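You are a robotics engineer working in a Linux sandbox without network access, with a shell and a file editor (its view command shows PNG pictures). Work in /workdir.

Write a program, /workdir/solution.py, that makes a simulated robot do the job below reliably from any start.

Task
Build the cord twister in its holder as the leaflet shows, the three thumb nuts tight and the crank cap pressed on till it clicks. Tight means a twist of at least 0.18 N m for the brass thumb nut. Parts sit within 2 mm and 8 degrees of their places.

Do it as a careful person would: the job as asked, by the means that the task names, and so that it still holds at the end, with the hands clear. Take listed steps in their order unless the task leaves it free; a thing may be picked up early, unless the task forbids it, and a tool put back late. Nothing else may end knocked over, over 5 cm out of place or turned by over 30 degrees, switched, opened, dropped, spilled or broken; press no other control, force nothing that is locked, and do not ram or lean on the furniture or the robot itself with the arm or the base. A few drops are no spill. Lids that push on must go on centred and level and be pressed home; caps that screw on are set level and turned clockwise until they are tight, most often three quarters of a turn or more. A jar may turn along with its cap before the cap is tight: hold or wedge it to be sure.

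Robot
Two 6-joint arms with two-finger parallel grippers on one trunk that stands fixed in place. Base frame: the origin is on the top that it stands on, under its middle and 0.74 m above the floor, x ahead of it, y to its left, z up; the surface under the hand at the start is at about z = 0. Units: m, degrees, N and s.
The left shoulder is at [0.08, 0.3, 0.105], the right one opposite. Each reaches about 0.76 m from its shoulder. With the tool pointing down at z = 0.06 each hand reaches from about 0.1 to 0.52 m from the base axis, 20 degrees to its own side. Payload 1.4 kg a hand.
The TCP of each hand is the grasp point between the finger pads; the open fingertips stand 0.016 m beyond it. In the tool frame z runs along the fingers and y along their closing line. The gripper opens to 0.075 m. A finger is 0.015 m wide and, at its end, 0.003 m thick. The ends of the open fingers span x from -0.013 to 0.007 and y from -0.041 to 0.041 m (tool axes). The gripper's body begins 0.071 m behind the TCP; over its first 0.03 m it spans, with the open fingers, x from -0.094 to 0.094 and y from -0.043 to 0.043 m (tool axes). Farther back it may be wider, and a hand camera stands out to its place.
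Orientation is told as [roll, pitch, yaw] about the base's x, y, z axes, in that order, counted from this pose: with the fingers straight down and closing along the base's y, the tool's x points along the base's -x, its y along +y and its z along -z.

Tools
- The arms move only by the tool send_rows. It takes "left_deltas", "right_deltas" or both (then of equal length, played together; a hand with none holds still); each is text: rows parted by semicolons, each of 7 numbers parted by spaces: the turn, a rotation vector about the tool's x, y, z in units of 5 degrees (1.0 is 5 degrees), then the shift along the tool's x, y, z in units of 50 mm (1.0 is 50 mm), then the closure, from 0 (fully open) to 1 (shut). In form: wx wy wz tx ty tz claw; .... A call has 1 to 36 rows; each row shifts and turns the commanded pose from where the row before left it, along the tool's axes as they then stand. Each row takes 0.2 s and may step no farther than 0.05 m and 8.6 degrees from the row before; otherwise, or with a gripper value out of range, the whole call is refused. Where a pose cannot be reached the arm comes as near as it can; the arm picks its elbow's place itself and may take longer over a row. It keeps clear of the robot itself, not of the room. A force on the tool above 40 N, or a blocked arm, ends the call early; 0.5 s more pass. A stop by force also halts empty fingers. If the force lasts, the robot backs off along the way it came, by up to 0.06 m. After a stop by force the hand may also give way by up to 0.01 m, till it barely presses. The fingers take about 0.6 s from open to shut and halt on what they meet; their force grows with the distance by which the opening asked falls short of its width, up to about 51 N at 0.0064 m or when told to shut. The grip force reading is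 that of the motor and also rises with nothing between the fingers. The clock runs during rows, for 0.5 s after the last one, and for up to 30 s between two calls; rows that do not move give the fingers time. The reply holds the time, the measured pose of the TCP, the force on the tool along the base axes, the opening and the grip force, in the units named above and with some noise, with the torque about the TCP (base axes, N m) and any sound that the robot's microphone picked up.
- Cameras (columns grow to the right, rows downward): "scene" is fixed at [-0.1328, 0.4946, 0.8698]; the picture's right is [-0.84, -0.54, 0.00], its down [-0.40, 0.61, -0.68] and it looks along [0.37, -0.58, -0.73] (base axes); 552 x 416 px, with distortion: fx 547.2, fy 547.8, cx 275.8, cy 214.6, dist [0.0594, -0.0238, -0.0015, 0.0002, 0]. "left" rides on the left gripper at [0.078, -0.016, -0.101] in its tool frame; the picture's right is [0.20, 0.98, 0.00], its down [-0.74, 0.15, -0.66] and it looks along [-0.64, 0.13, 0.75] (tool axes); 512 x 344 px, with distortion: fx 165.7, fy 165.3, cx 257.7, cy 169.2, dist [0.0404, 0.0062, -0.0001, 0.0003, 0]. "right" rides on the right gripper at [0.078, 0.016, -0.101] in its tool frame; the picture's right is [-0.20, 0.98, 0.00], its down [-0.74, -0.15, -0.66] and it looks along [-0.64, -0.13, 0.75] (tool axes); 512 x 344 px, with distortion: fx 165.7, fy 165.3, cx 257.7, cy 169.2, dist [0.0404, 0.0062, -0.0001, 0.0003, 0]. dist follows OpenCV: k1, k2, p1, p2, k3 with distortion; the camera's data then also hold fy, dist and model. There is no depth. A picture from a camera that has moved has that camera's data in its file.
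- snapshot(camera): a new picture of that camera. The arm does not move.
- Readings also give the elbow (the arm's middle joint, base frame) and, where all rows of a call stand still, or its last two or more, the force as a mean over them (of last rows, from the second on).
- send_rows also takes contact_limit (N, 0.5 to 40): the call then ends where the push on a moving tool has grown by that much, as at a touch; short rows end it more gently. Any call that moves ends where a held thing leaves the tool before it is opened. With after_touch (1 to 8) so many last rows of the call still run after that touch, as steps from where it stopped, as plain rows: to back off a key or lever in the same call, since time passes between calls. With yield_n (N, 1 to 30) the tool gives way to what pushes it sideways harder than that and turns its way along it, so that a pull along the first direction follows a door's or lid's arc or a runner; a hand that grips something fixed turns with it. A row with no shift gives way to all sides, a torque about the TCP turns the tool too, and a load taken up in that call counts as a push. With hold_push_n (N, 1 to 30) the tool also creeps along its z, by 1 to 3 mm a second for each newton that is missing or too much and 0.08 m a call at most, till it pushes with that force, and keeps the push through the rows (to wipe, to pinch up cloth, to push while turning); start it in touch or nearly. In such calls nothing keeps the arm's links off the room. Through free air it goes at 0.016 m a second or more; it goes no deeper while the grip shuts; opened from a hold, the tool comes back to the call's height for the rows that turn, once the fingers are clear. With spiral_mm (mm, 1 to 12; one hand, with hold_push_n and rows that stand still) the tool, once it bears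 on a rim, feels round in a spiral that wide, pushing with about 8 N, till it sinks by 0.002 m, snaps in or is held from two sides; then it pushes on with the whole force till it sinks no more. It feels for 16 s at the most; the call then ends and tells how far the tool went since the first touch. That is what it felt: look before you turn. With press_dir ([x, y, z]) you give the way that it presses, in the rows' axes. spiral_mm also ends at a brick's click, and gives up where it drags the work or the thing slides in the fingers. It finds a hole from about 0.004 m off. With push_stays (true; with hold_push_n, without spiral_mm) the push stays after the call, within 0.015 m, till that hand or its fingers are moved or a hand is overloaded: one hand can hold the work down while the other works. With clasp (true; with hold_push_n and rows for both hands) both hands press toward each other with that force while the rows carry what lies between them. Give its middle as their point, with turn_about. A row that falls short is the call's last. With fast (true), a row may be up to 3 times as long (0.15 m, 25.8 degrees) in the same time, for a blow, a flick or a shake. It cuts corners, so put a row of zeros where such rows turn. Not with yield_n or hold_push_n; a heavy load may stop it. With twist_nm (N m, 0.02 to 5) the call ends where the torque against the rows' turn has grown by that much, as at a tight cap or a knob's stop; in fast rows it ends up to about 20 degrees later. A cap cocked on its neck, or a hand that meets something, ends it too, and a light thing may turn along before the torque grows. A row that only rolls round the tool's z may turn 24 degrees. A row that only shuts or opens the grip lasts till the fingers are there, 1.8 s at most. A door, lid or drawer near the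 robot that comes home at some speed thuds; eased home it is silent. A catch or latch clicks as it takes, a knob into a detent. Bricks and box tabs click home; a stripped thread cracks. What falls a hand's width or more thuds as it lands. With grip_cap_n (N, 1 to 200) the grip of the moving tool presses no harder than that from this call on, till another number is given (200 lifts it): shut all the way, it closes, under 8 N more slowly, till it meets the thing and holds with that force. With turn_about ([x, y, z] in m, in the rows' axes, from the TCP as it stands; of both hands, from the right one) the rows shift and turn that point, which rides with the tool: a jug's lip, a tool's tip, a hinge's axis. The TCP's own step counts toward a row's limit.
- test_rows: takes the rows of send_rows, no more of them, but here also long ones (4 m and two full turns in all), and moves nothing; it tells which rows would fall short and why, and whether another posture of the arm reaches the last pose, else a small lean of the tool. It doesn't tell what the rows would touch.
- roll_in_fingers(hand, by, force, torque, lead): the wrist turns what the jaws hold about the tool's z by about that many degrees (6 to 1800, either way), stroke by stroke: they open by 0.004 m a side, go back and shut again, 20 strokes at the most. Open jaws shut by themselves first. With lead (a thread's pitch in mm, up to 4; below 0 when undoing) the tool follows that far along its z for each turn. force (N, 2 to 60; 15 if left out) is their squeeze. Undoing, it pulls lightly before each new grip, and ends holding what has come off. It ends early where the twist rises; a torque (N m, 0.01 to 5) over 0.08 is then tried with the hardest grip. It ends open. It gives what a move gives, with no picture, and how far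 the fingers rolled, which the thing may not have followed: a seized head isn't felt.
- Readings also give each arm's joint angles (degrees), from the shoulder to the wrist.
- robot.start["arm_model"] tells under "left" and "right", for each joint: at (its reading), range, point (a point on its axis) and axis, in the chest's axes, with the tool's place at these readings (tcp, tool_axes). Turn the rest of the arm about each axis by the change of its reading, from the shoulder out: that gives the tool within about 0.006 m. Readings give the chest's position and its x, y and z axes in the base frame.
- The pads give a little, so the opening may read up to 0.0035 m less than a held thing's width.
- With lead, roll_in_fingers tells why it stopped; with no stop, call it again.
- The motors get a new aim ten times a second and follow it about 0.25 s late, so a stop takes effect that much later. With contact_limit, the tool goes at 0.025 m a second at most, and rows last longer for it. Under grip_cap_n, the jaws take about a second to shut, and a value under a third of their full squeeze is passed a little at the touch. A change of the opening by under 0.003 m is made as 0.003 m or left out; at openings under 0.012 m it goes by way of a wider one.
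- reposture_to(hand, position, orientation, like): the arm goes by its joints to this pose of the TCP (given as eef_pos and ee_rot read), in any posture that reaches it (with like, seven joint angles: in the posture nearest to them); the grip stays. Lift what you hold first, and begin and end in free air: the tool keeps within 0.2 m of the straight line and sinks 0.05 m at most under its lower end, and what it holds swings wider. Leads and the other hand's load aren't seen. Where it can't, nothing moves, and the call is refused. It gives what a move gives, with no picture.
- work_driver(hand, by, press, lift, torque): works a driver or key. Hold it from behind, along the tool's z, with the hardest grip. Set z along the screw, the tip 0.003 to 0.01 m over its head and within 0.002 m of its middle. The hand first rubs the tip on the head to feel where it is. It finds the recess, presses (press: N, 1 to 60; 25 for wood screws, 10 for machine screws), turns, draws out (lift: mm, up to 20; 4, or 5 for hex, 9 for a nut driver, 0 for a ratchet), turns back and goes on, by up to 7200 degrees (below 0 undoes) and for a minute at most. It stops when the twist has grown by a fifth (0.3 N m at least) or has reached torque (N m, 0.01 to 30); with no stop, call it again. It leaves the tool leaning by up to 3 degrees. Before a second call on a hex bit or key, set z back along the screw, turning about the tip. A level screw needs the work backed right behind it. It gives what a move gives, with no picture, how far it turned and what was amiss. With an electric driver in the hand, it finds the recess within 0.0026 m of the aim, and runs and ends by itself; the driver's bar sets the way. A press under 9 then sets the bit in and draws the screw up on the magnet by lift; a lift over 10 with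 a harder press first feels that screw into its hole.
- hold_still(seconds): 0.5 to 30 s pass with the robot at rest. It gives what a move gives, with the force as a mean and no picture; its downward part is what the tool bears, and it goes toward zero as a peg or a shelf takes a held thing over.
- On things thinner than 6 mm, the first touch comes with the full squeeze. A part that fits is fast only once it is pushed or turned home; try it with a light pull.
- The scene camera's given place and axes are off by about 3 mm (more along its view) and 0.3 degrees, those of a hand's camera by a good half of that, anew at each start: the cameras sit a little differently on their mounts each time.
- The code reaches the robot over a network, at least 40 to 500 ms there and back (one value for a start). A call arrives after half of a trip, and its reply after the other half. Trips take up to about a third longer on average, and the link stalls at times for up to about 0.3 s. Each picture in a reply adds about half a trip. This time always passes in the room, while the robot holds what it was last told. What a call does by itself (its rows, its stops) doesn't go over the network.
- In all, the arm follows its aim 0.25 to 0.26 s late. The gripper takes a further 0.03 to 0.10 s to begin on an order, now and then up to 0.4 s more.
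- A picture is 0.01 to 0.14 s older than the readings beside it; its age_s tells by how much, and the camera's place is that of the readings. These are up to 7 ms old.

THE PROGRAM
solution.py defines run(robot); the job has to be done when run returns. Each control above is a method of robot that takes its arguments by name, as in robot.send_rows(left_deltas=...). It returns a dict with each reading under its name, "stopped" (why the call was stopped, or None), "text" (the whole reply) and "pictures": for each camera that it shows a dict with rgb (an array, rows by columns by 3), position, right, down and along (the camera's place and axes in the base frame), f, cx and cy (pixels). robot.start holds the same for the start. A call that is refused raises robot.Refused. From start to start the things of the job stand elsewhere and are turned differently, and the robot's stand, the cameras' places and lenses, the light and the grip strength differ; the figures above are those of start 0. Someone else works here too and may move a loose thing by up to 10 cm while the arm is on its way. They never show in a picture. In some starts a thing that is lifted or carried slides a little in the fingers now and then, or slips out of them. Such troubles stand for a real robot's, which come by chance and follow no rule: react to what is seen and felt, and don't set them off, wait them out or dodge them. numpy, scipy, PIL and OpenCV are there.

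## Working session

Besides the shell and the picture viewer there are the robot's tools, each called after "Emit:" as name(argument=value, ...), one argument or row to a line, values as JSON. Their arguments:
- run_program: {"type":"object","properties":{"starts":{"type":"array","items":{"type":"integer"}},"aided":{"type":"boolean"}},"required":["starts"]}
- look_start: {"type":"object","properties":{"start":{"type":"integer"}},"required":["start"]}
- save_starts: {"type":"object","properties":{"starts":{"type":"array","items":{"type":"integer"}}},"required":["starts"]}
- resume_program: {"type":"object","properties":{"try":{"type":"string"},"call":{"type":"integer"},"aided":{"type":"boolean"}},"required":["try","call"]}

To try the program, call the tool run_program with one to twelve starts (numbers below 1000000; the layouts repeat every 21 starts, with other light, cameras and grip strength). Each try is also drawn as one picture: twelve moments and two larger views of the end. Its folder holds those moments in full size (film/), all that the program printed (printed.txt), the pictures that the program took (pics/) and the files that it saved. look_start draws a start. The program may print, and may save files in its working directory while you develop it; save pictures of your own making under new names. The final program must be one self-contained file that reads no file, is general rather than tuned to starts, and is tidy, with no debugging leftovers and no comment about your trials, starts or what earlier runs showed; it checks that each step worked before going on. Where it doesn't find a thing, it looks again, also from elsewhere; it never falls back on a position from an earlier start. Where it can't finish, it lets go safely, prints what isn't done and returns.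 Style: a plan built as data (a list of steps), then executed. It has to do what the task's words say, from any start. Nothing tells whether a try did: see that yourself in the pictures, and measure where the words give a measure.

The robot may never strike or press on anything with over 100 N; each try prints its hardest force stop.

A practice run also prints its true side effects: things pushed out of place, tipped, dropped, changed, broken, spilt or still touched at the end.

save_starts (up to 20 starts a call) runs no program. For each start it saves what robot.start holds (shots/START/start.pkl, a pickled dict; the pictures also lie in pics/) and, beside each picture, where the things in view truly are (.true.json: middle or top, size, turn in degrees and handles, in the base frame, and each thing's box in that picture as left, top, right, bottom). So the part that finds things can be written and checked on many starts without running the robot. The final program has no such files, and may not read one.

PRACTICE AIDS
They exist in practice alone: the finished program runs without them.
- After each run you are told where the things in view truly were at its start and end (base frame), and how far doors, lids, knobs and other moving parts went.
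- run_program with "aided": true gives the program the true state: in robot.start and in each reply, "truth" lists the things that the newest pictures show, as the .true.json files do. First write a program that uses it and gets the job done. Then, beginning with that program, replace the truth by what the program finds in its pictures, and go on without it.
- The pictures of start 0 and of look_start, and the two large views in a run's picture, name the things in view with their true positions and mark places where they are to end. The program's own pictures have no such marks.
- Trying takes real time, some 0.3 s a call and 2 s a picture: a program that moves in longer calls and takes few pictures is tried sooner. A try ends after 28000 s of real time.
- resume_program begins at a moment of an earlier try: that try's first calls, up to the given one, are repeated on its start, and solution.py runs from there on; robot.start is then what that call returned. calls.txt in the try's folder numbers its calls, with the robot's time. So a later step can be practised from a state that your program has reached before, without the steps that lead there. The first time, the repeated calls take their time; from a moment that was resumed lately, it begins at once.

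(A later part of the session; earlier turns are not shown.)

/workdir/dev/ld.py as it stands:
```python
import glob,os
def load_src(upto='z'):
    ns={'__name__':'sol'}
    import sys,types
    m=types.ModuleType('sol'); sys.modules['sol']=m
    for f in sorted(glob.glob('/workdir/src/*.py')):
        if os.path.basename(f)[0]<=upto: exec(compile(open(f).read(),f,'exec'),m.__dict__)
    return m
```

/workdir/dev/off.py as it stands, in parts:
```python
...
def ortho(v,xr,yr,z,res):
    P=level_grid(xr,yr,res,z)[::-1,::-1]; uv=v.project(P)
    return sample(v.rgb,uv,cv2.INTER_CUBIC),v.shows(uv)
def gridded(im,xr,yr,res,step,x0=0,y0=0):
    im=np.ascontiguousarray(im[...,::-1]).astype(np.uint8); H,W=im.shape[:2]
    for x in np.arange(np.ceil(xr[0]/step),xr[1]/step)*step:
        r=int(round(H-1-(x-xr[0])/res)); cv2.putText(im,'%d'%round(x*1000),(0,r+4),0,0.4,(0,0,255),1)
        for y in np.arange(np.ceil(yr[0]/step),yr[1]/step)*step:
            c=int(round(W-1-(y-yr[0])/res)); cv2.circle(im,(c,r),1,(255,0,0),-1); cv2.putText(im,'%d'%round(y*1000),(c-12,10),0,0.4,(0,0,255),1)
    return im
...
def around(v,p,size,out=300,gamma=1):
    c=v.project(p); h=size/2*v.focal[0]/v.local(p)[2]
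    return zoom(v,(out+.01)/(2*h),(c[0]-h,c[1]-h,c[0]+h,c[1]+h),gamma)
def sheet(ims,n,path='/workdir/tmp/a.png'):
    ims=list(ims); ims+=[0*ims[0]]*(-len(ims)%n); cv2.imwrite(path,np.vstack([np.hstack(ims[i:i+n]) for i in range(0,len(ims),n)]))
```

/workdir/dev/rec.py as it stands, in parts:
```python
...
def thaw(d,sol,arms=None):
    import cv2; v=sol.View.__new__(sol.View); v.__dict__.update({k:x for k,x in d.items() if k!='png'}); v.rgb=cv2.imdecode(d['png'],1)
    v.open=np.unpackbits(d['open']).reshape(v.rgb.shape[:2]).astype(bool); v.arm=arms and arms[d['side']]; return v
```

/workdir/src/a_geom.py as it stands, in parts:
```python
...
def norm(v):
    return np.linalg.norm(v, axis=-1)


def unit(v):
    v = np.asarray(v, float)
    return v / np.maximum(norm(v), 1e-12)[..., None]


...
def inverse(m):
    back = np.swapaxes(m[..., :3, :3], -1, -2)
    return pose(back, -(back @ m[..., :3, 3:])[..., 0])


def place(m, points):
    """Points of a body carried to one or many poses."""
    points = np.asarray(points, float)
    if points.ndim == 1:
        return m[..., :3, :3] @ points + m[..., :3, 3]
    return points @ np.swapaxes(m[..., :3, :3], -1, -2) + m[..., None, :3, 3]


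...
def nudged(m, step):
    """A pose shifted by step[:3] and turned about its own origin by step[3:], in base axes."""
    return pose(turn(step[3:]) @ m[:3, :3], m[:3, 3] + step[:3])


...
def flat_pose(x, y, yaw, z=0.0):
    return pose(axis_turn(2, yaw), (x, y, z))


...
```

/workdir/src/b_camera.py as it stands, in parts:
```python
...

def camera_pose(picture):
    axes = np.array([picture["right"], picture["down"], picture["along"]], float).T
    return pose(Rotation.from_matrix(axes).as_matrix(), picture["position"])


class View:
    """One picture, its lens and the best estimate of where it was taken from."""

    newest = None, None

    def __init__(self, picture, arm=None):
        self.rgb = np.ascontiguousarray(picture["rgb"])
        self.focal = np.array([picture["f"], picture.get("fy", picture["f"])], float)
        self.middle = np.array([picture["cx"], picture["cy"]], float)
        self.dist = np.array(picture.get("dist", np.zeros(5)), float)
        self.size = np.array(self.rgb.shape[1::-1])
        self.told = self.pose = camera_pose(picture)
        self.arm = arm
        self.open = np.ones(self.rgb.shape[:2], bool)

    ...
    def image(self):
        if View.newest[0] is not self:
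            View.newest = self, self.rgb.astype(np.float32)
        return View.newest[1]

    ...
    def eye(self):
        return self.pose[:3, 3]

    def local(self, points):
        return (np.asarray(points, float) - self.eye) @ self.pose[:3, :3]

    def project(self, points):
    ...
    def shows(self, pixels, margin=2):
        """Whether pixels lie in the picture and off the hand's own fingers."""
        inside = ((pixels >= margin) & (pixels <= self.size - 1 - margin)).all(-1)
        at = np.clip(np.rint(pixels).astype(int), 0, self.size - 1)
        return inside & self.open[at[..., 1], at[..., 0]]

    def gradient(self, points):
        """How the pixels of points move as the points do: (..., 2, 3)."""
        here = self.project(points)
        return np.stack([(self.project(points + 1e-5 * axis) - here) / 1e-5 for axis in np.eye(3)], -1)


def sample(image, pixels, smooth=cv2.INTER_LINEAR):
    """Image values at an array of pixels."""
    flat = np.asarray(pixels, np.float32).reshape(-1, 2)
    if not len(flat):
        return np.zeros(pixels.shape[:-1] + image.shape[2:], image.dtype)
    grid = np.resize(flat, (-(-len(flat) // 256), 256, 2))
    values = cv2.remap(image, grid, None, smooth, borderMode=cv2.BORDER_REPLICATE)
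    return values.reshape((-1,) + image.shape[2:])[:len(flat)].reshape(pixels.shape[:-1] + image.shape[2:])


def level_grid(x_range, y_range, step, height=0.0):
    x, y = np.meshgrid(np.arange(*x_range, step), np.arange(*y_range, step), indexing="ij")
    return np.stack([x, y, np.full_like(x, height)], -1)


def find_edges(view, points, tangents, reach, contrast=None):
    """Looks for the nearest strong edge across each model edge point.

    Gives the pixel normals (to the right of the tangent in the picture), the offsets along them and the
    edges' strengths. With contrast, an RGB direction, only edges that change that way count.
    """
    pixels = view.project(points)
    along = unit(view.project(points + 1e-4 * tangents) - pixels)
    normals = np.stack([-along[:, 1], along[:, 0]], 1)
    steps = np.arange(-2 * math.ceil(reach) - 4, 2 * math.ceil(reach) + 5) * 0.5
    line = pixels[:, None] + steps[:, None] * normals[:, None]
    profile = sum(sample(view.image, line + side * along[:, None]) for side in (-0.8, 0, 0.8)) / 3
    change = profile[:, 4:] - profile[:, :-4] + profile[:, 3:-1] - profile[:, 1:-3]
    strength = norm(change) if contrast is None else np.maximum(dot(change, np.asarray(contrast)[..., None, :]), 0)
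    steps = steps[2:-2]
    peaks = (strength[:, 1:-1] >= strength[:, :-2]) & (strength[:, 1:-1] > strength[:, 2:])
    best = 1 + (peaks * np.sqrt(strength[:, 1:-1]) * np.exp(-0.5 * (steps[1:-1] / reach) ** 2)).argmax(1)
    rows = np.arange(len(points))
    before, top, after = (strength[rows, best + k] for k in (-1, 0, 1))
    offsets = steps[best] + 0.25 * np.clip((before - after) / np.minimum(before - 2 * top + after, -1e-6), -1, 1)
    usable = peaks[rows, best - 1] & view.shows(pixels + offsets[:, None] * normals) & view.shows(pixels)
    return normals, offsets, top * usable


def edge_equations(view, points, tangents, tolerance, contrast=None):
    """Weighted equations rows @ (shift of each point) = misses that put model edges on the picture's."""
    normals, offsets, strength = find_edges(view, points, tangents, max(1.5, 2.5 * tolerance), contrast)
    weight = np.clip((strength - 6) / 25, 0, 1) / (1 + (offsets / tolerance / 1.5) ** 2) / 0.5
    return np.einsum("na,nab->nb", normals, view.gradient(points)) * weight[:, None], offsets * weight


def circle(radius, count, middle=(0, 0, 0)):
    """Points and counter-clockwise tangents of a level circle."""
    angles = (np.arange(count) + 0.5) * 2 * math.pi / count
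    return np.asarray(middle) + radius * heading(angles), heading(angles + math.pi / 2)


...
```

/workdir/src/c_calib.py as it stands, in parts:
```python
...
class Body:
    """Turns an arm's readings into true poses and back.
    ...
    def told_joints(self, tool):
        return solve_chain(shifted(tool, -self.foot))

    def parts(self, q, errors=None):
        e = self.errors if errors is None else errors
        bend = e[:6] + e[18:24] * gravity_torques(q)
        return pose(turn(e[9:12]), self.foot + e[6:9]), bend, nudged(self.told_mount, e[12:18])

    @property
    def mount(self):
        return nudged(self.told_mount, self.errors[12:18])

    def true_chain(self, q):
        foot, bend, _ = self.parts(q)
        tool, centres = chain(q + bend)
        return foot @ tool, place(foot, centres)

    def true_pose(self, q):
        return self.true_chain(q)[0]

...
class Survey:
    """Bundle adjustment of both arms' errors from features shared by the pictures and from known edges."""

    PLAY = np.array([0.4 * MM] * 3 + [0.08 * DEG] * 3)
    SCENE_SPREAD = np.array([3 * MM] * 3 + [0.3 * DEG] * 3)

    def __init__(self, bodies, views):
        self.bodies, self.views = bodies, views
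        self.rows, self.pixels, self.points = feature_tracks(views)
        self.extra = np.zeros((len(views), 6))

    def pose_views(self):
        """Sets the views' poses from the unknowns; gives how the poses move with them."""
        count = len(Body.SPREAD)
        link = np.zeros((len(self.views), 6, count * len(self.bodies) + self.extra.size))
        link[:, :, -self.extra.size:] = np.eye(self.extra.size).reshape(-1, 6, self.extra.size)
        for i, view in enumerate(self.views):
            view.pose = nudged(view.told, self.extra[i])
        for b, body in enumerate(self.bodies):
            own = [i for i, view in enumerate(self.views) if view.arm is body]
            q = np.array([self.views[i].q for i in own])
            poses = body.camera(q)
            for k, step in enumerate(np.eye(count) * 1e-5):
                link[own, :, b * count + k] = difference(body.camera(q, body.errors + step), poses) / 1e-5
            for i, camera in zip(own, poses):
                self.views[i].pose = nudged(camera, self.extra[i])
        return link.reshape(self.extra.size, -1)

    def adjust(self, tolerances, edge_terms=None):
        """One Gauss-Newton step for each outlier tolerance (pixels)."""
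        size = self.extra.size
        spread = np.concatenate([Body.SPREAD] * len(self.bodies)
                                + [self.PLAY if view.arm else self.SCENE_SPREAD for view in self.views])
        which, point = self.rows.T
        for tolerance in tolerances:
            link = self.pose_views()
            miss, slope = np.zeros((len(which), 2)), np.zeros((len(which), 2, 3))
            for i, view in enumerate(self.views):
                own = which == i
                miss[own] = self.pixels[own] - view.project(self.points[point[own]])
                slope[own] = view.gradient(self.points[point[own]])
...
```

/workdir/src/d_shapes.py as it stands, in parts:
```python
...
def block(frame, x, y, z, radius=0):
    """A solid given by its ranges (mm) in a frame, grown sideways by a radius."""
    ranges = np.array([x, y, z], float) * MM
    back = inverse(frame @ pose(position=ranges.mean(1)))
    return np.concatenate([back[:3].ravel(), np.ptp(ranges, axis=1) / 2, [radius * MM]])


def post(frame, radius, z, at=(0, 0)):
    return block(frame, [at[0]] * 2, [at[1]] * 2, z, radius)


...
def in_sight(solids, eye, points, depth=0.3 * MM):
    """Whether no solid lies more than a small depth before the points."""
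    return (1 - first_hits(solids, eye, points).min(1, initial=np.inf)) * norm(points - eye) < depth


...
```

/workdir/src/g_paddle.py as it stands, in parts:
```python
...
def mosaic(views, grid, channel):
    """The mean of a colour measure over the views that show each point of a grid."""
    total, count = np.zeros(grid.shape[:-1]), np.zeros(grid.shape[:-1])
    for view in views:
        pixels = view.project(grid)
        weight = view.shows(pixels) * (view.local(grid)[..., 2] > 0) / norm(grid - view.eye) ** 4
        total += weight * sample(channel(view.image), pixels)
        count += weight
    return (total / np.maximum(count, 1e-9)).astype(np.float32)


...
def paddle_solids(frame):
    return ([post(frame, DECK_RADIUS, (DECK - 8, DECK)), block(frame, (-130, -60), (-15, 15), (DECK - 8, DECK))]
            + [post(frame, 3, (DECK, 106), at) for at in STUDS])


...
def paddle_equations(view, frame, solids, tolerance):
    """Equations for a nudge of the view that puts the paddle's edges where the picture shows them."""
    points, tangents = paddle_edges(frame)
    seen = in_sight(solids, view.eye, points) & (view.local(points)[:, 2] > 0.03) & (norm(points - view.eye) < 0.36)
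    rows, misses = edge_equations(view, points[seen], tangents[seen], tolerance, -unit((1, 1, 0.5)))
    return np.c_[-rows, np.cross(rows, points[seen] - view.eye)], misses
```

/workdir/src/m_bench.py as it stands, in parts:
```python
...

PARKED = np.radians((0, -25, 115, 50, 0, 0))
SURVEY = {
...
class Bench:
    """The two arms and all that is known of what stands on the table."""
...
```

```bash
cd /workdir; cat >> dev/off.py <<'E'
from rec import *
NAMES=('brass bush','pinion spindle','spacer','drive gear','gear cover','twister crank','brass thumb nut','crank cap')
def true_frame(paddle):
    "world-from-truth"
    y=min((-.055,-.155,-.255),key=lambda y:abs(y-paddle[1,3])); return paddle@inverse(flat_pose(.348,y,0))
def load(run):
    D=pickle.load(open(run+'/data.pkl','rb'))
    class R: start=D['start']
    b=Bench(R); A={a.side:a for a in b.arms}
    for a in b.arms: a.errors=D['errors'][a.side]; a.q=PARKED[a.side]
    b.paddle=D['paddle']; b.views=[thaw(d,sol,A) for d in D['views']]; b.close=[thaw(d,sol,A) for d in D['close']]; b.D=D
    M=true_frame(b.paddle); T={}
    for v in b.views:
        for t in getattr(v,'truth',None) or []:
            if 'centre' in t: T[(t['name'],tuple(np.round(np.array(t['centre'])/.003)))]=dict(t,at=place(M,t['centre']))
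    b.truth=list(T.values()); b.M=M; return b
def median_ortho(V,F,xr,yr,z,res,far=.36):
    P=place(F,level_grid(xr,yr,res,z)[::-1,::-1]); A=[]
    for v in V:
        uv=v.project(P); im=sample(v.image,uv,cv2.INTER_LINEAR); d=v.eye-P; r=norm(d)
        im[~v.shows(uv)|(r>far)|(d[...,2]<.45*r)|(v.local(P)[...,2]<0)]=np.nan
        if np.isfinite(im).any(): A.append(im.astype(np.float16))
    A=np.sort(np.array(A),0); n=np.isfinite(A).sum(0)
    return np.nan_to_num(np.take_along_axis(A,(n//2)[None].clip(0,len(A)-1),0)[0]).astype(np.float32)
E
python - <<'E'
s=open('/workdir/src/m_bench.py').read()
s=s.replace("PARKED = np.radians((0, -25, 115, 50, 0, 0))",'PARKED = {"right": np.radians((-45, -40, 118, 50, 0, 0)), "left": np.radians((45, -40, 118, 50, 0, 0))}')
s=s.replace("PARKED)","PARKED[arm.side])").replace("PARKED]","PARKED[arm.side]]")
open('/workdir/src/m_bench.py','w').write(s)
E
cat > tmp/t14.py <<'E'
import sys;sys.path.insert(0,'dev')
from off import *
out=[]
for st in(0,1,3,4,6,7):
    b=load('runs/007_start%d'%st); xr,yr=(-.32,.3),(-.42,.6)
    out.append(gridded(median_ortho(b.views,b.paddle,xr,yr,.008,.0011,.42),xr,yr,.0011,.1))
sheet(out,2)
print(b.arms[0].true_pose(PARKED['right']))
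E
python tmp/t14.py
```

```text
[[-0.47  0.7   0.54  0.22]
 [ 0.44  0.72 -0.54 -0.46]
 [-0.77 -0.01 -0.64  0.22]
 [ 0.    0.    0.    1.  ]]
```

View /workdir/tmp/a.png

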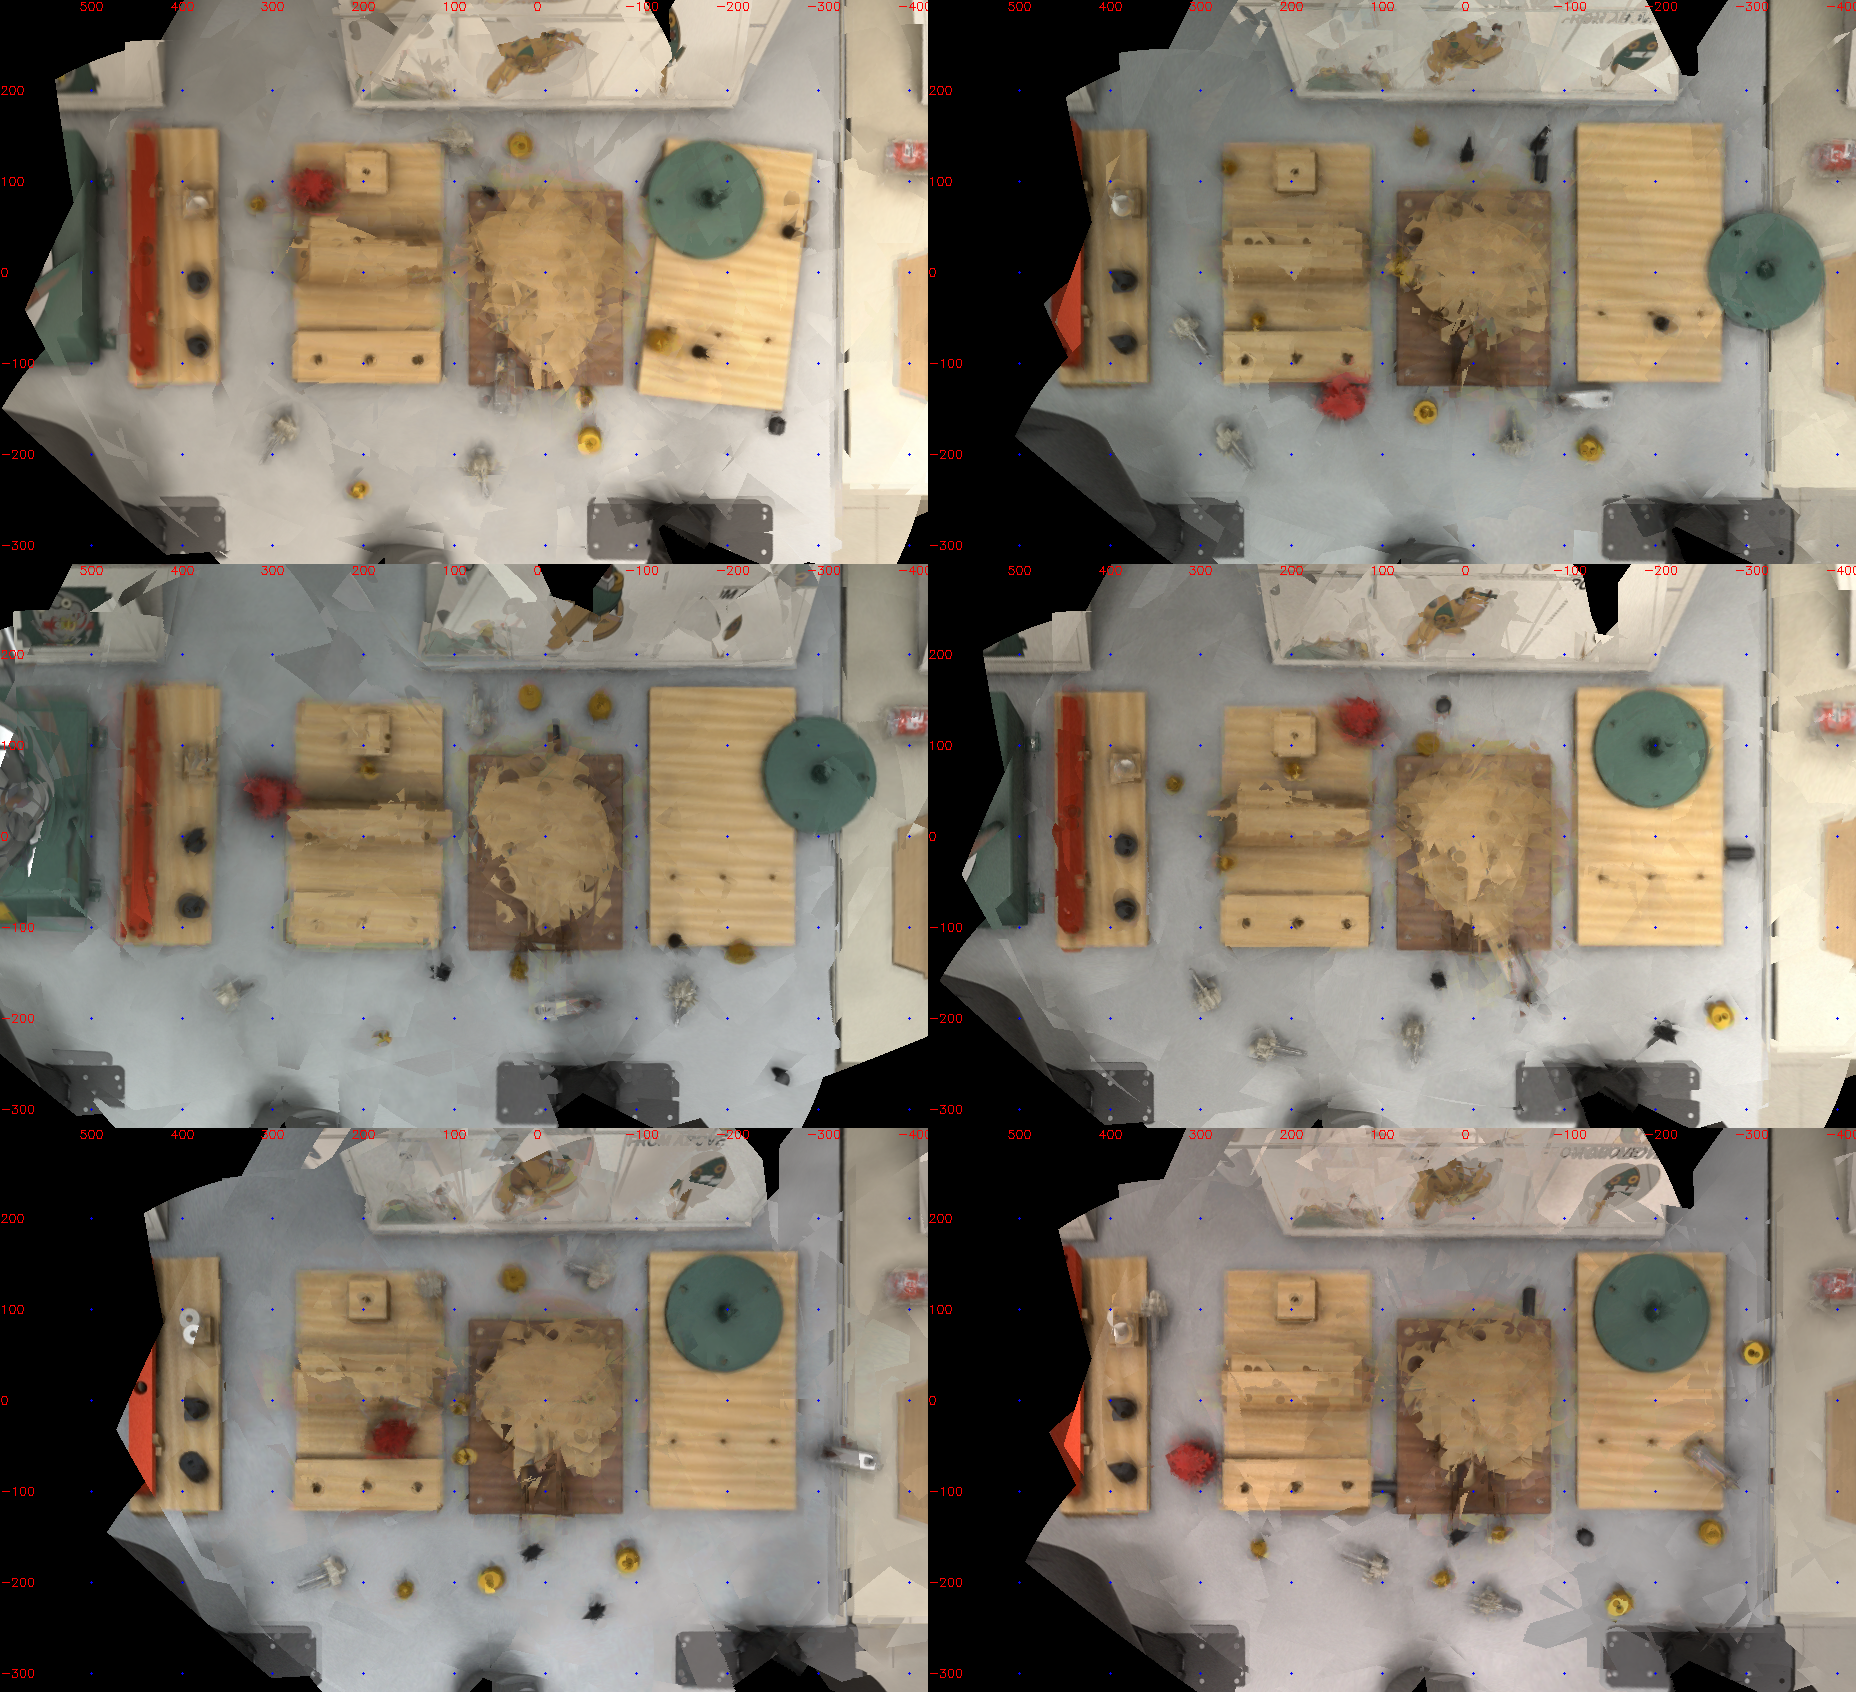

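```bash
cd /workdir; cat > tmp/t15.py <<'E'
import sys;sys.path.insert(0,'dev')
from off import *
out={}
for st in(0,1,4,6):
    b=load('runs/007_start%d'%st)
    for v in b.close:
        t=v.target; p=place(b.M,t['centre']); im,d=around(v,p,max(t['size'])*1.35+.008,240,.7); e=v.eye-p
        cv2.putText(im,'%d t%d d%d e%d'%(st,t['tilt'],norm(e)*1000,np.degrees(np.arcsin(e[2]/norm(e)))),(2,12),0,.45,(0,0,255)); out.setdefault(t['name'],[]).append(im)
print({k:len(v) for k,v in out.items()})
sheet([im for n in NAMES for im in out.get(n,[])],8)
E
python tmp/t15.py
```

```text
{'spacer': 10, 'brass bush': 2, 'gear cover': 12, 'twister crank': 11, 'brass thumb nut': 3, 'crank cap': 7, 'pinion spindle': 1}
```

View /workdir/tmp/a.png

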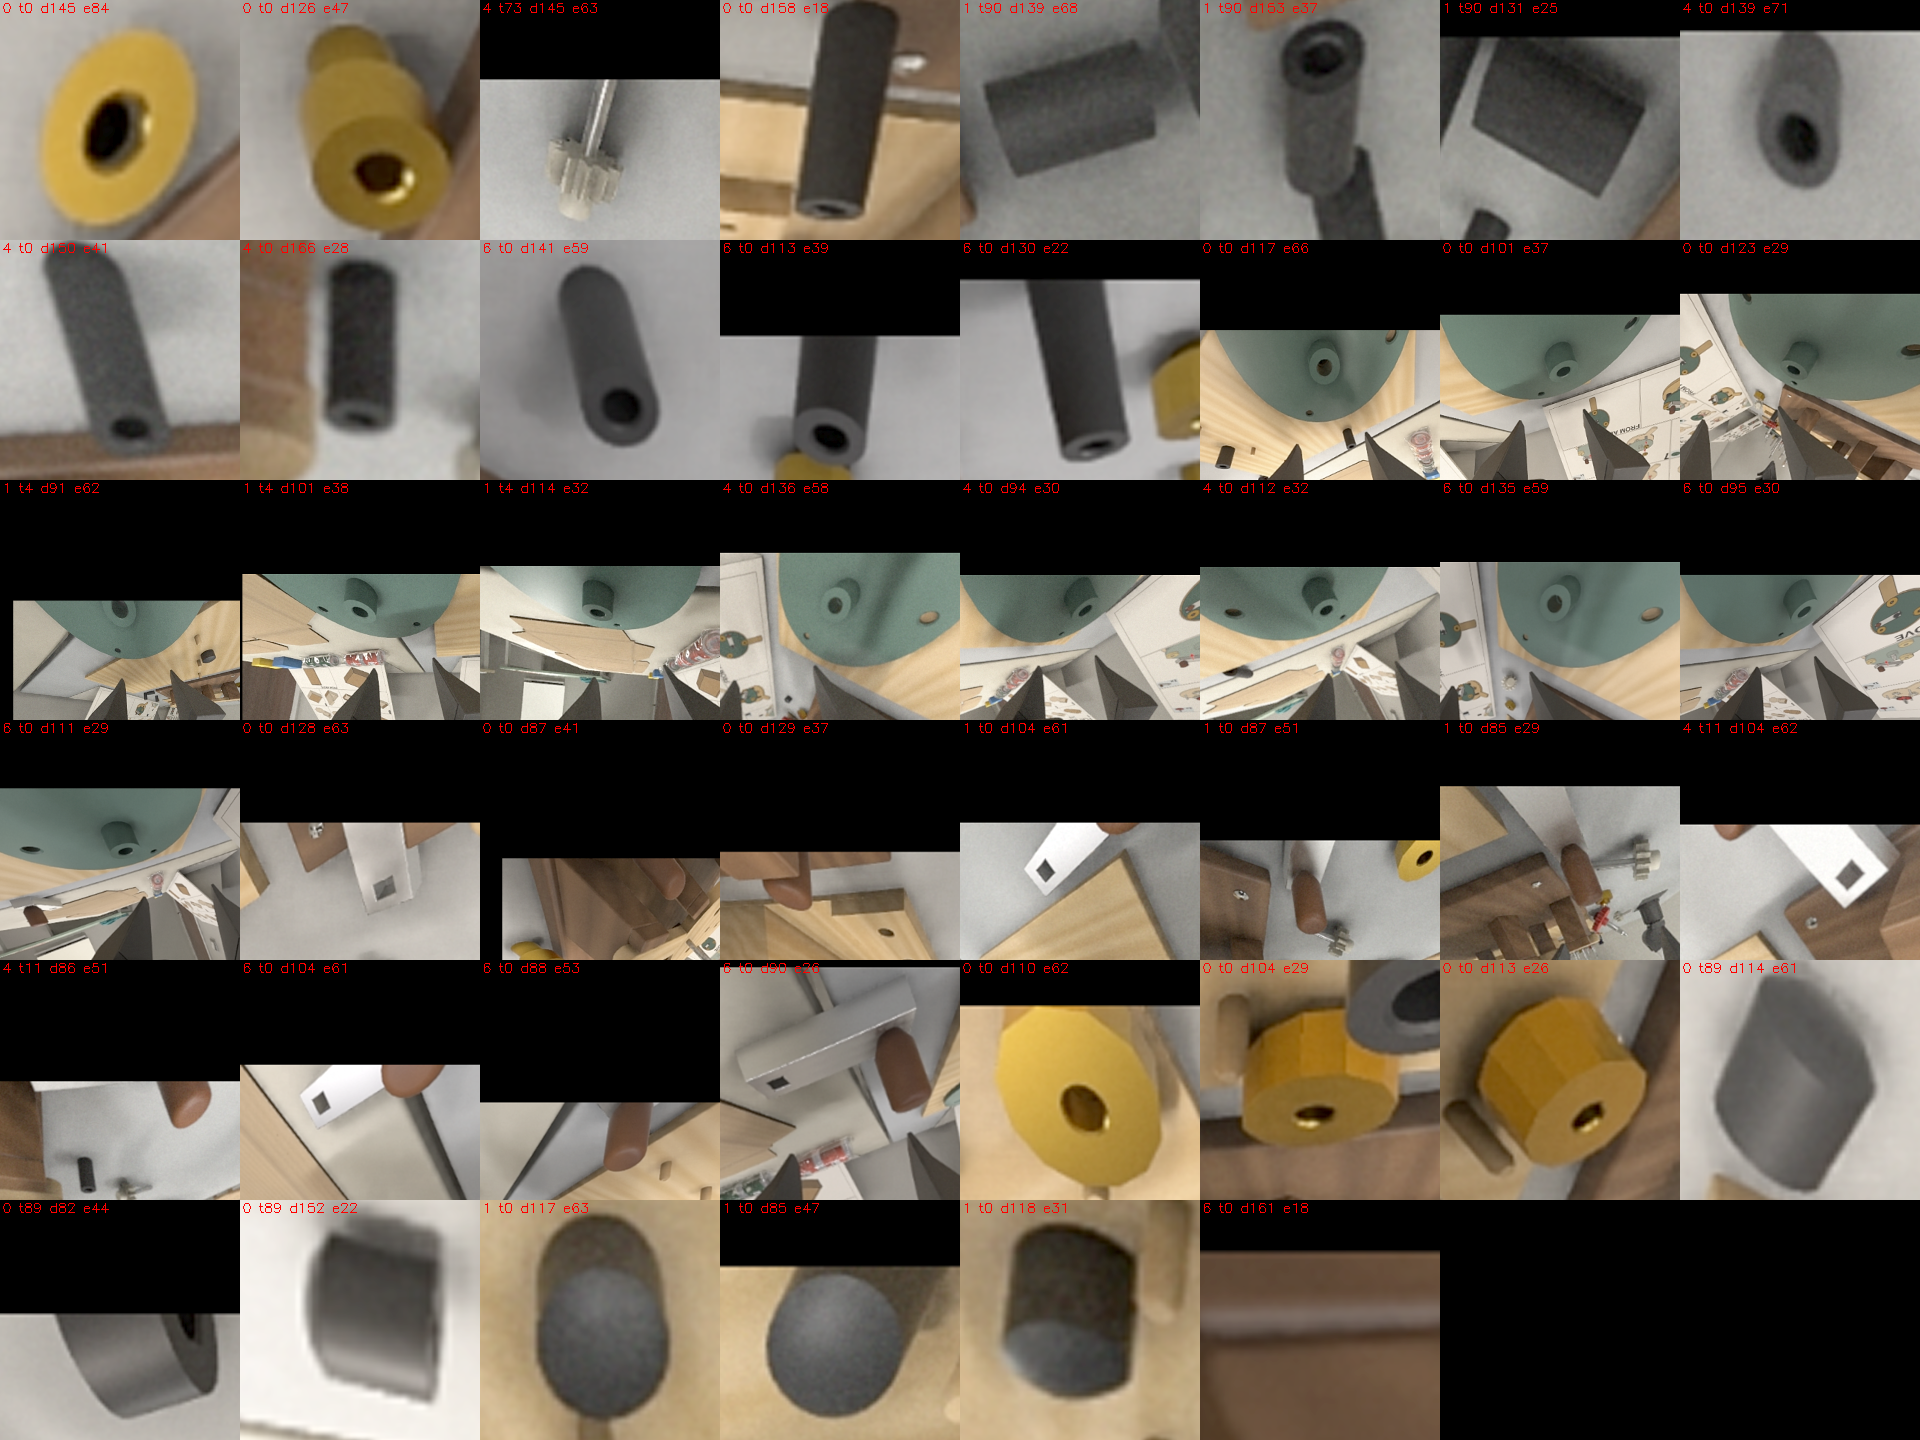

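```bash
cd /workdir; python - <<'E'
s=open('src/b_camera.py').read()
s=s.replace('''    newest = None, None

''','')
a=s.index("    @property\n    def image"); b=s.index("    @property\n    def eye")
s=s[:a]+s[b:]
s=s.replace('''        self.told = self.pose = camera_pose(picture)
        self.arm = arm
''','''        self.pose, self.arm = np.eye(4), arm
''')
a=s.index("def camera_pose"); b=s.index("class View")
s=s[:a]+s[b:]
s=s.replace('''def sample(image, pixels, smooth=cv2.INTER_LINEAR):''','''def sample(image, pixels):''').replace("image.shape[2:], image.dtype)","image.shape[2:], np.float32)").replace("None, smooth, borderMode=cv2.BORDER_REPLICATE)","None, cv2.INTER_LINEAR, borderMode=cv2.BORDER_REPLICATE).astype(np.float32)")
a=s.index("    def gradient"); b=s.index("def sample")
s=s[:a]+'''    def gradient(self, points):
        """How the pixels of points move as the points do: (n, 2, 3)."""
        moved = self.project(points[:, None] + 1e-5 * np.eye(4, 3))
        return (moved[:, :3] - moved[:, 3:]).transpose(0, 2, 1) / 1e-5


'''+s[b:]
a=s.index("def find_edges"); b=s.index("def circle")
s=s[:a]+'''def edge_equations(view, points, tangents, tolerance, favour):
    """Looks across each model edge point for the picture's edge.

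    favour gives, for the colours on both sides of a place, how much that looks like the edge sought. The result is
    weighted equations, rows @ (shift of each point) = misses, and for each point how well an edge lies on it.
    """
    pixels, slope = view.project(points), view.gradient(points)
    along = unit(np.einsum("nab,nb->na", slope, tangents))
    normals = np.stack([-along[:, 1], along[:, 0]], 1)
    reach = max(1.5, 2.5 * tolerance)
    steps = np.arange(-2 * math.ceil(reach) - 4, 2 * math.ceil(reach) + 5) * 0.5
    lines = pixels[:, None] + steps[:, None] * normals[:, None] + np.array([-0.8, 0, 0.8])[:, None, None, None] * along[:, None]
    profile = sample(view.rgb, lines).mean(0)
    strength = norm(profile[:, 4:] - profile[:, :-4] + profile[:, 3:-1] - profile[:, 1:-3])
    peaks = (strength[:, 1:-1] >= strength[:, :-2]) & (strength[:, 1:-1] > strength[:, 2:])
    merit = peaks * favour(profile[:, :-6], profile[:, 6:])
    best = (merit * np.sqrt(strength[:, 1:-1]) * np.exp(-0.5 * (steps[3:-3] / reach) ** 2)).argmax(1)
    rows = np.arange(len(points))
    before, top, after = (strength[rows, best + k] for k in range(3))
    offsets = steps[3 + best] + 0.25 * np.clip((before - after) / np.minimum(before - 2 * top + after, -1e-6), -1, 1)
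    clear = view.shows(pixels + offsets[:, None] * normals)
    support = clear * merit[rows, best] * np.clip((top - 8) / 25, 0, 1) / (1 + (offsets / tolerance / 1.5) ** 2)
    weight = np.sqrt(support / (1 + (offsets / tolerance / 1.5) ** 2)) / 0.5
    return np.einsum("na,nab->nb", normals, slope) * weight[:, None], offsets * weight, support


def darkening(left, right):
    return np.clip((left - right)[..., :2].sum(-1) / 20, 0, 1)


'''+s[b:]
open('src/b_camera.py','w').write(s)
s=open('src/c_calib.py').read()
s=s.replace('''        for i, view in enumerate(self.views):
            view.pose = nudged(view.told, self.extra[i])
''','').replace('''    SCENE_SPREAD = np.array([3 * MM] * 3 + [0.3 * DEG] * 3)
''','').replace('''[Body.SPREAD] * len(self.bodies)
                                + [self.PLAY if view.arm else self.SCENE_SPREAD for view in self.views])''','''[Body.SPREAD] * len(self.bodies) + [self.PLAY] * len(self.views))''')
open('src/c_calib.py','w').write(s)
s=open('src/g_paddle.py').read()
s=s.replace("sample(channel(view.image), pixels)","channel(sample(view.rgb, pixels))")
s=s.replace('''    rows, misses = edge_equations(view, points[seen], tangents[seen], tolerance, -unit((1, 1, 0.5)))''','''    seen &= view.shows(view.project(points))
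    rows, misses, _ = edge_equations(view, points[seen], tangents[seen], tolerance, darkening)''')
open('src/g_paddle.py','w').write(s)
s=open('dev/off.py').read()
s=s.replace("sample(v.image,uv,cv2.INTER_LINEAR)","sample(v.rgb,uv)").replace("sample(v.rgb,uv,cv2.INTER_CUBIC)","sample(v.rgb,uv)")
s+='''
def fit_model(model,x,spread,views_list,tols=(2,1.5,1,.7,.5,.5,.4),favour=None):
    "model(x,k,view)->(P,T,solids) for data set k; generic numeric edge fit"
    x=np.array(x,float); x0=x.copy(); sp=np.array(spread,float)
    for tol in tols:
        H=np.diag(sp**-2); g=(x0-x)/sp**2; sup=[]
        for k,V in enumerate(views_list):
            for v in V:
                P,T,S=model(x,k,v); ok=in_sight(S,v.eye,P)&v.shows(v.project(P))&(v.local(P)[:,2]>.03)&(norm(P-v.eye)<.3)
                if ok.sum()<3: continue
                J,o,s=edge_equations(v,P[ok],T[ok],tol,favour or (lambda l,r:np.ones(l.shape[:-1]))); sup.append(s)
                A=np.zeros((len(o),len(x)))
                for j in getattr(model,'cols',lambda k:range(len(x)))(k):
                    d=np.zeros(len(x)); d[j]=1e-3; A[:,j]=dot(J,(model(x+d,k,v)[0]-P)[ok])/1e-3
                H+=A.T@A; g+=A.T@o
        x+=np.linalg.solve(H,g)
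    return x,np.sqrt(np.diag(np.linalg.inv(H))),np.concatenate(sup).mean()
def rect(F,x0,x1,y0,y1,z,n=14):
    C=np.array([(x0,y0,z),(x1,y0,z),(x1,y1,z),(x0,y1,z),(x0,y0,z)])*MM; t=(np.arange(n)[:,None]+.5)/n
    return place(F,np.concatenate([a+t*(b-a) for a,b in zip(C,C[1:])])),np.repeat(unit(np.diff(C,axis=0)),n,0)@F[:3,:3].T
'''
open('dev/off.py','w').write(s)
E
cat > tmp/t16.py <<'E'
import sys;sys.path.insert(0,'dev')
from off import *
b=load('runs/007_start6'); out=[]
for p,size in(((10,192,30),.3),((0,0,30),.25),((20,400,15),.3)):
    p=place(b.paddle,np.array(p)*MM); V=sorted([v for v in b.views if v.shows(v.project(p),50) and v.local(p)[2]>0],key=lambda v:norm(v.eye-p))
    for v in (V[:4]+V[:1]*4)[:4]:
        im,d=around(v,p,size,480,.8); out.append(im)
sheet(out,4)
G=level_grid((.12,.2),(-.2,.2),.004).reshape(-1,3)
for a in b.arms: print([np.median(sample(v.rgb,v.project(G))[v.shows(v.project(G))&(v.local(G)[:,2]>0)],0) for v in b.views if v.arm is a and (v.shows(v.project(G))&(v.local(G)[:,2]>0)).sum()>300])
E
python tmp/t16.py
```

```text
[array([179., 177., 176.], dtype=float32), array([163., 160., 157.], dtype=float32), array([190., 188., 187.], dtype=float32), array([188., 184., 183.], dtype=float32), array([174., 171., 169.], dtype=float32), array([172., 170., 168.], dtype=float32), array([167., 164., 160.], dtype=float32), array([159., 156., 154.], dtype=float32), array([150., 148., 147.], dtype=float32)]
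[array([166., 167., 168.], dtype=float32), array([152., 155., 157.], dtype=float32), array([164., 168., 169.], dtype=float32), array([163., 166., 166.], dtype=float32), array([164., 168., 170.], dtype=float32), array([166., 170., 172.], dtype=float32), array([163., 167., 168.], dtype=float32), array([198., 202., 204.], dtype=float32), array([151. , 154. , 154.5], dtype=float32), array([175., 160., 123.], dtype=float32), array([169., 173., 175.], dtype=float32)]
```

View /workdir/tmp/a.png

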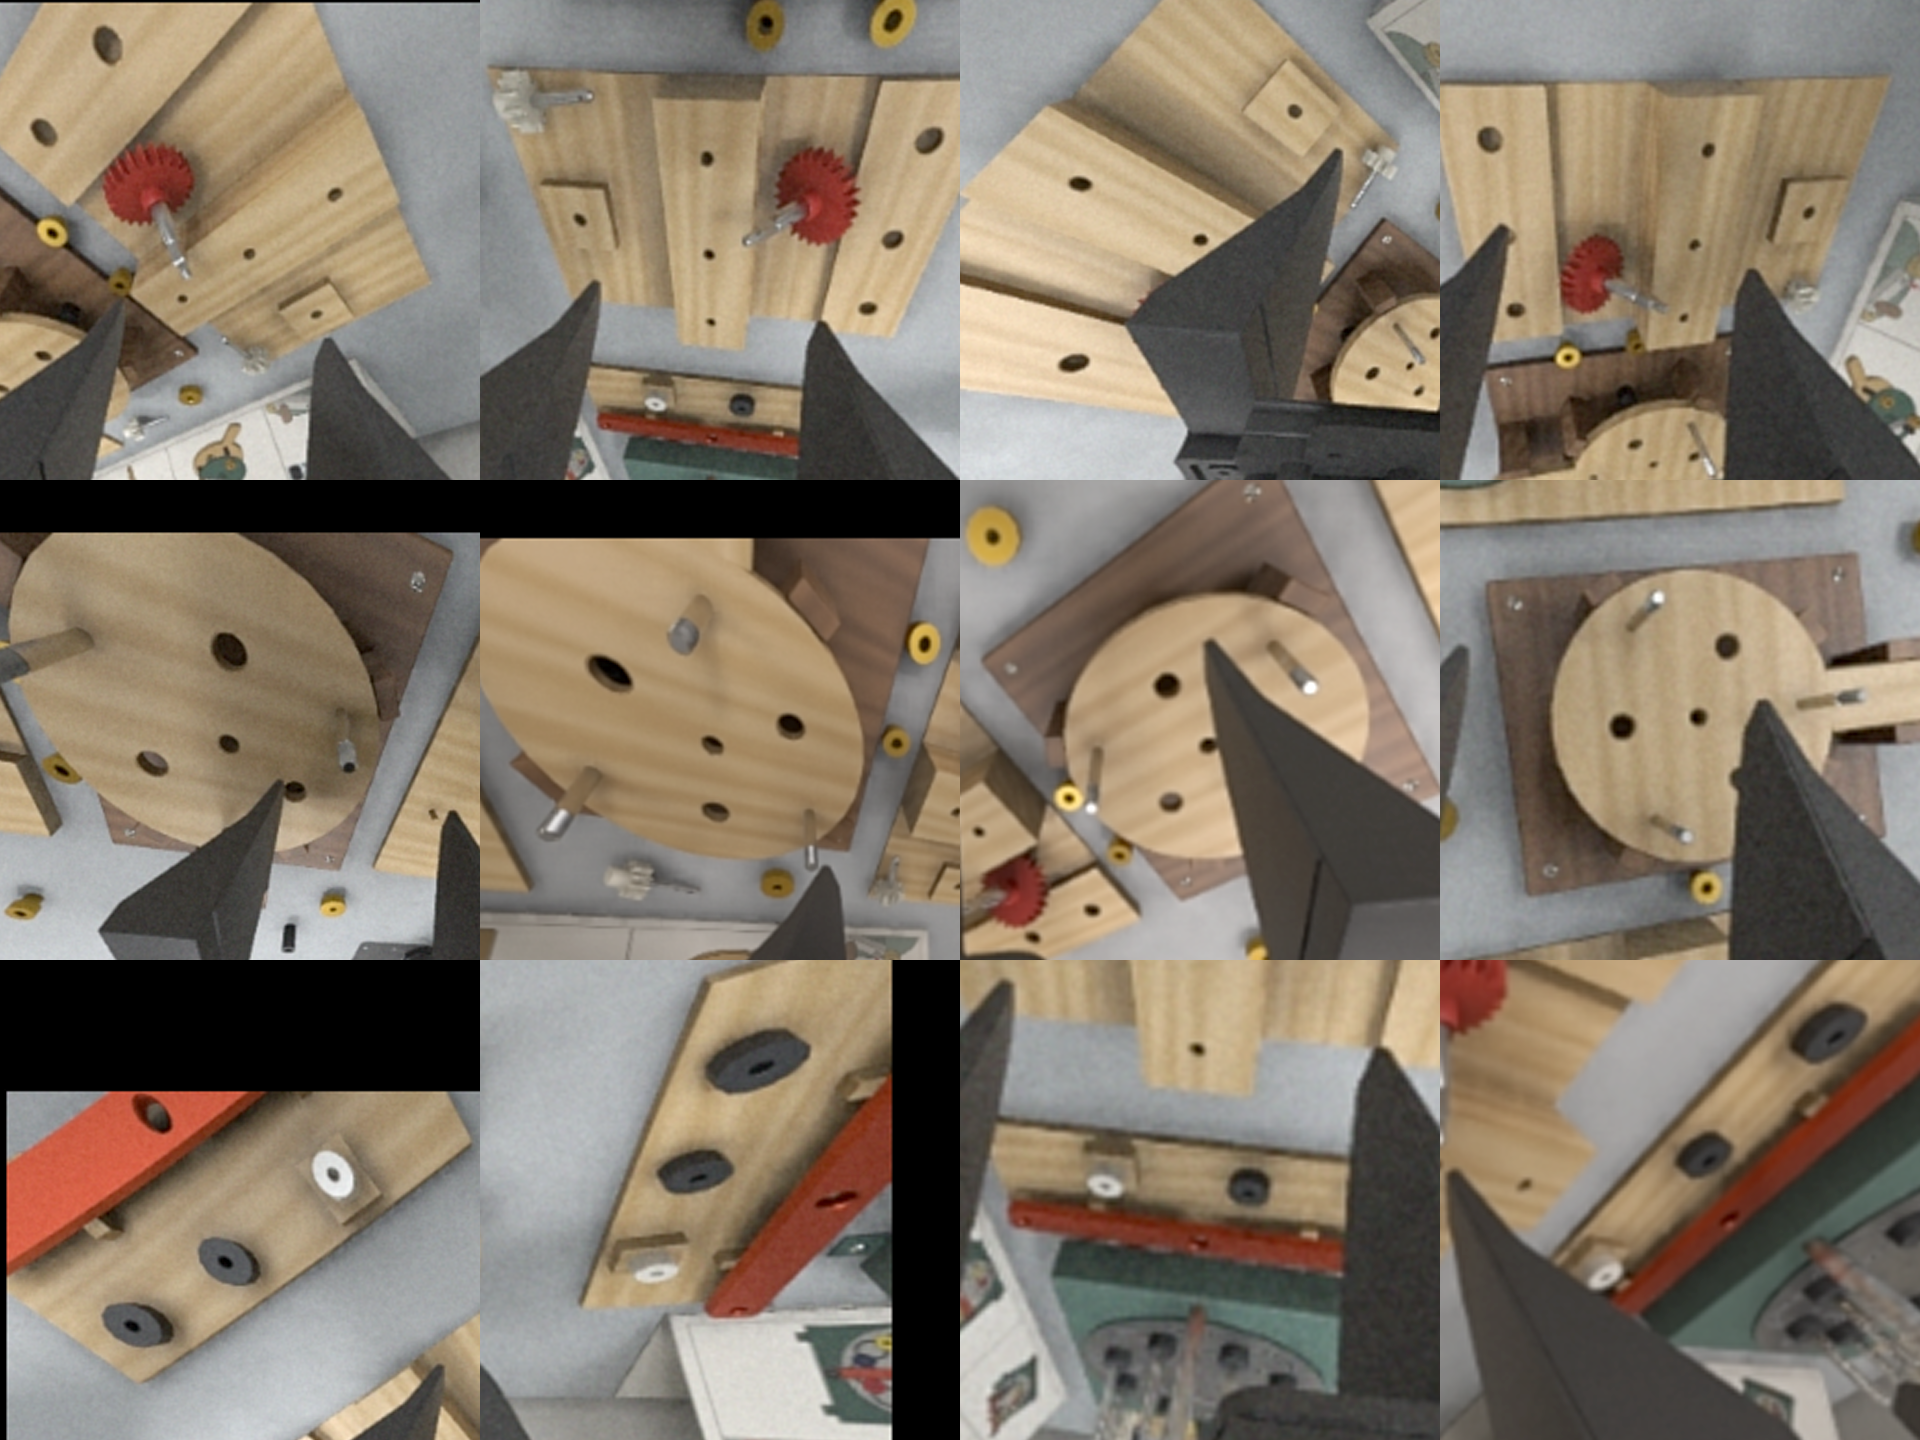

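```bash
cd /workdir; cat > tmp/t17.py <<'E'
import sys;sys.path.insert(0,'dev')
from off import *
Bs=[load('runs/007_start%d'%st) for st in(1,4,6,7)]
def occl(F): return paddle_solids(F)+[block(F,(-8,36),(113,271),(0,42)),block(F,(-119,-66),(113,271),(0,11))]
for name,x0 in dict(holder=(-124,88,-84,84,10),base=(-120,142,112,272,4),step=(-120,-65,112,272,13),blk=(-8,38,112,272,44),small=(90,132,172,212,12),tray=(-120,162,-272,-112,8),bridge=(-120,160,357,457,8),fork=(-122,-100,16,26,56)).items():
    res=[]
    for b in Bs:
        S=occl(b.paddle) if name!='blk' and name!='step' else paddle_solids(b.paddle)
        x,sd,sup=fit_model(lambda x,k,v:(*rect(b.paddle,*x),S),x0,[3]*5,[b.views],(2,2,1.5,1,.7,.5,.5)); res.append(np.r_[x,sup])
    print(name,np.mean(res,0),np.std(res,0))
for name,x0 in dict(stephole=(-95,192,13,6),blkhole=(15,192,44,3.3),blkhole2=(15,246,44,3.3),small=(110,192,12,4),bush=(36,0,58,6),centre=(0,0,58,4.2),rim=(0,0,58,68)).items():
    res=[]
    for b in Bs:
        def m(x,k,v):
            P,T=circle(x[3]*MM,30,x[:3]*MM); return place(b.paddle,P),T@b.paddle[:3,:3].T,[post(b.paddle,3,(58,106),at) for at in STUDS]
        x,sd,sup=fit_model(m,x0,[3]*4,[b.views],(2,2,1.5,1,.7,.5,.5),(lambda l,r:darkening(r,l)) if name!='rim' else darkening); res.append(np.r_[x,sup])
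    print(name,np.mean(res,0),np.std(res,0))
b=Bs[1]; out=[]
for z in(.05,.056): xr,yr=(-.14,.11),(-0.1,0.1); out.append(gridded(255*(median_ortho(b.views,b.paddle,xr,yr,z,.0004,.25)/255)**.6,xr,yr,.0004,.02))
V=sorted(sum([[(b,v) for v in b.views+b.close] for b in Bs],[]),key=lambda bv:(bv[1].eye[2]+9*(not (bv[1].shows(bv[1].project(bv[0].paddle[:3,3]+.03*UP),60) and bv[1].local(bv[0].paddle[:3,3])[2]>0 )))/norm(bv[1].eye-bv[0].paddle[:3,3]))
for b,v in V[:4]:
    im,d=around(v,place(b.paddle,(-.02,0,.03)),.25,625,.5); out.append(cv2.resize(im[::-1,::-1],(500,625)) if 0 else im[::-1,::-1][:,62:562]); print(place(inverse(b.paddle),v.eye))
sheet(out,3)
E
python tmp/t17.py
```

```text
holder [-125.1    90.14  -85.1    85.03    7.8     0.75] [0.31 0.18 0.28 0.07 0.2  0.05]
base [-121.42  144.55  114.94  274.9     2.84    0.73] [0.3  0.19 0.51 0.55 0.13 0.04]
step [-120.28  -64.98  114.87  275.14   12.77    0.86] [0.25 0.15 0.02 0.35 0.28 0.02]
blk [-10.05  40.09 114.99 275.18  43.07   0.84] [0.12 0.14 0.1  0.49 0.06 0.01]
small [ 87.81 131.6  172.96 217.28  12.93   0.9 ] [0.15 0.14 0.16 0.63 0.11 0.03]
tray [-119.82  164.62 -274.62 -115.23    6.66    0.83] [0.42 0.29 0.76 0.06 0.11 0.04]
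bridge [-120.19  158.76  360.32  456.45    6.93    0.82] [0.34 0.46 0.63 0.95 0.92 0.11]
fork [-121.94 -100.58   15.11   25.96   57.71    0.81] [0.22 0.17 0.53 0.18 0.38 0.03]
stephole [-95.19 195.19  12.53   6.22   0.86] [0.17 0.37 0.2  0.06 0.01]
blkhole [ 14.64 195.18  42.25   3.24   0.88] [0.1  0.15 0.26 0.1  0.03]
blkhole2 [ 14.5  250.09  42.03   3.38   0.89] [0.18 0.36 0.17 0.15 0.05]
small [109.65 195.19  12.3    4.32   0.9 ] [0.28 0.42 0.49 0.05 0.05]
bush [36.13 -0.02 57.93  5.92  0.92] [0.03 0.03 0.04 0.03 0.02]
centre [ 0.01 -0.   57.91  4.15  0.92] [0.01 0.02 0.01 0.02 0.01]
rim [ 0.04  0.03 58.22 67.9   0.64] [0.06 0.03 0.06 0.05 0.04]
[-0.14 -0.19  0.06]
[ 0.1  -0.19  0.06]
[-0.27  0.04  0.11]
[-0.09 -0.25  0.12]
```

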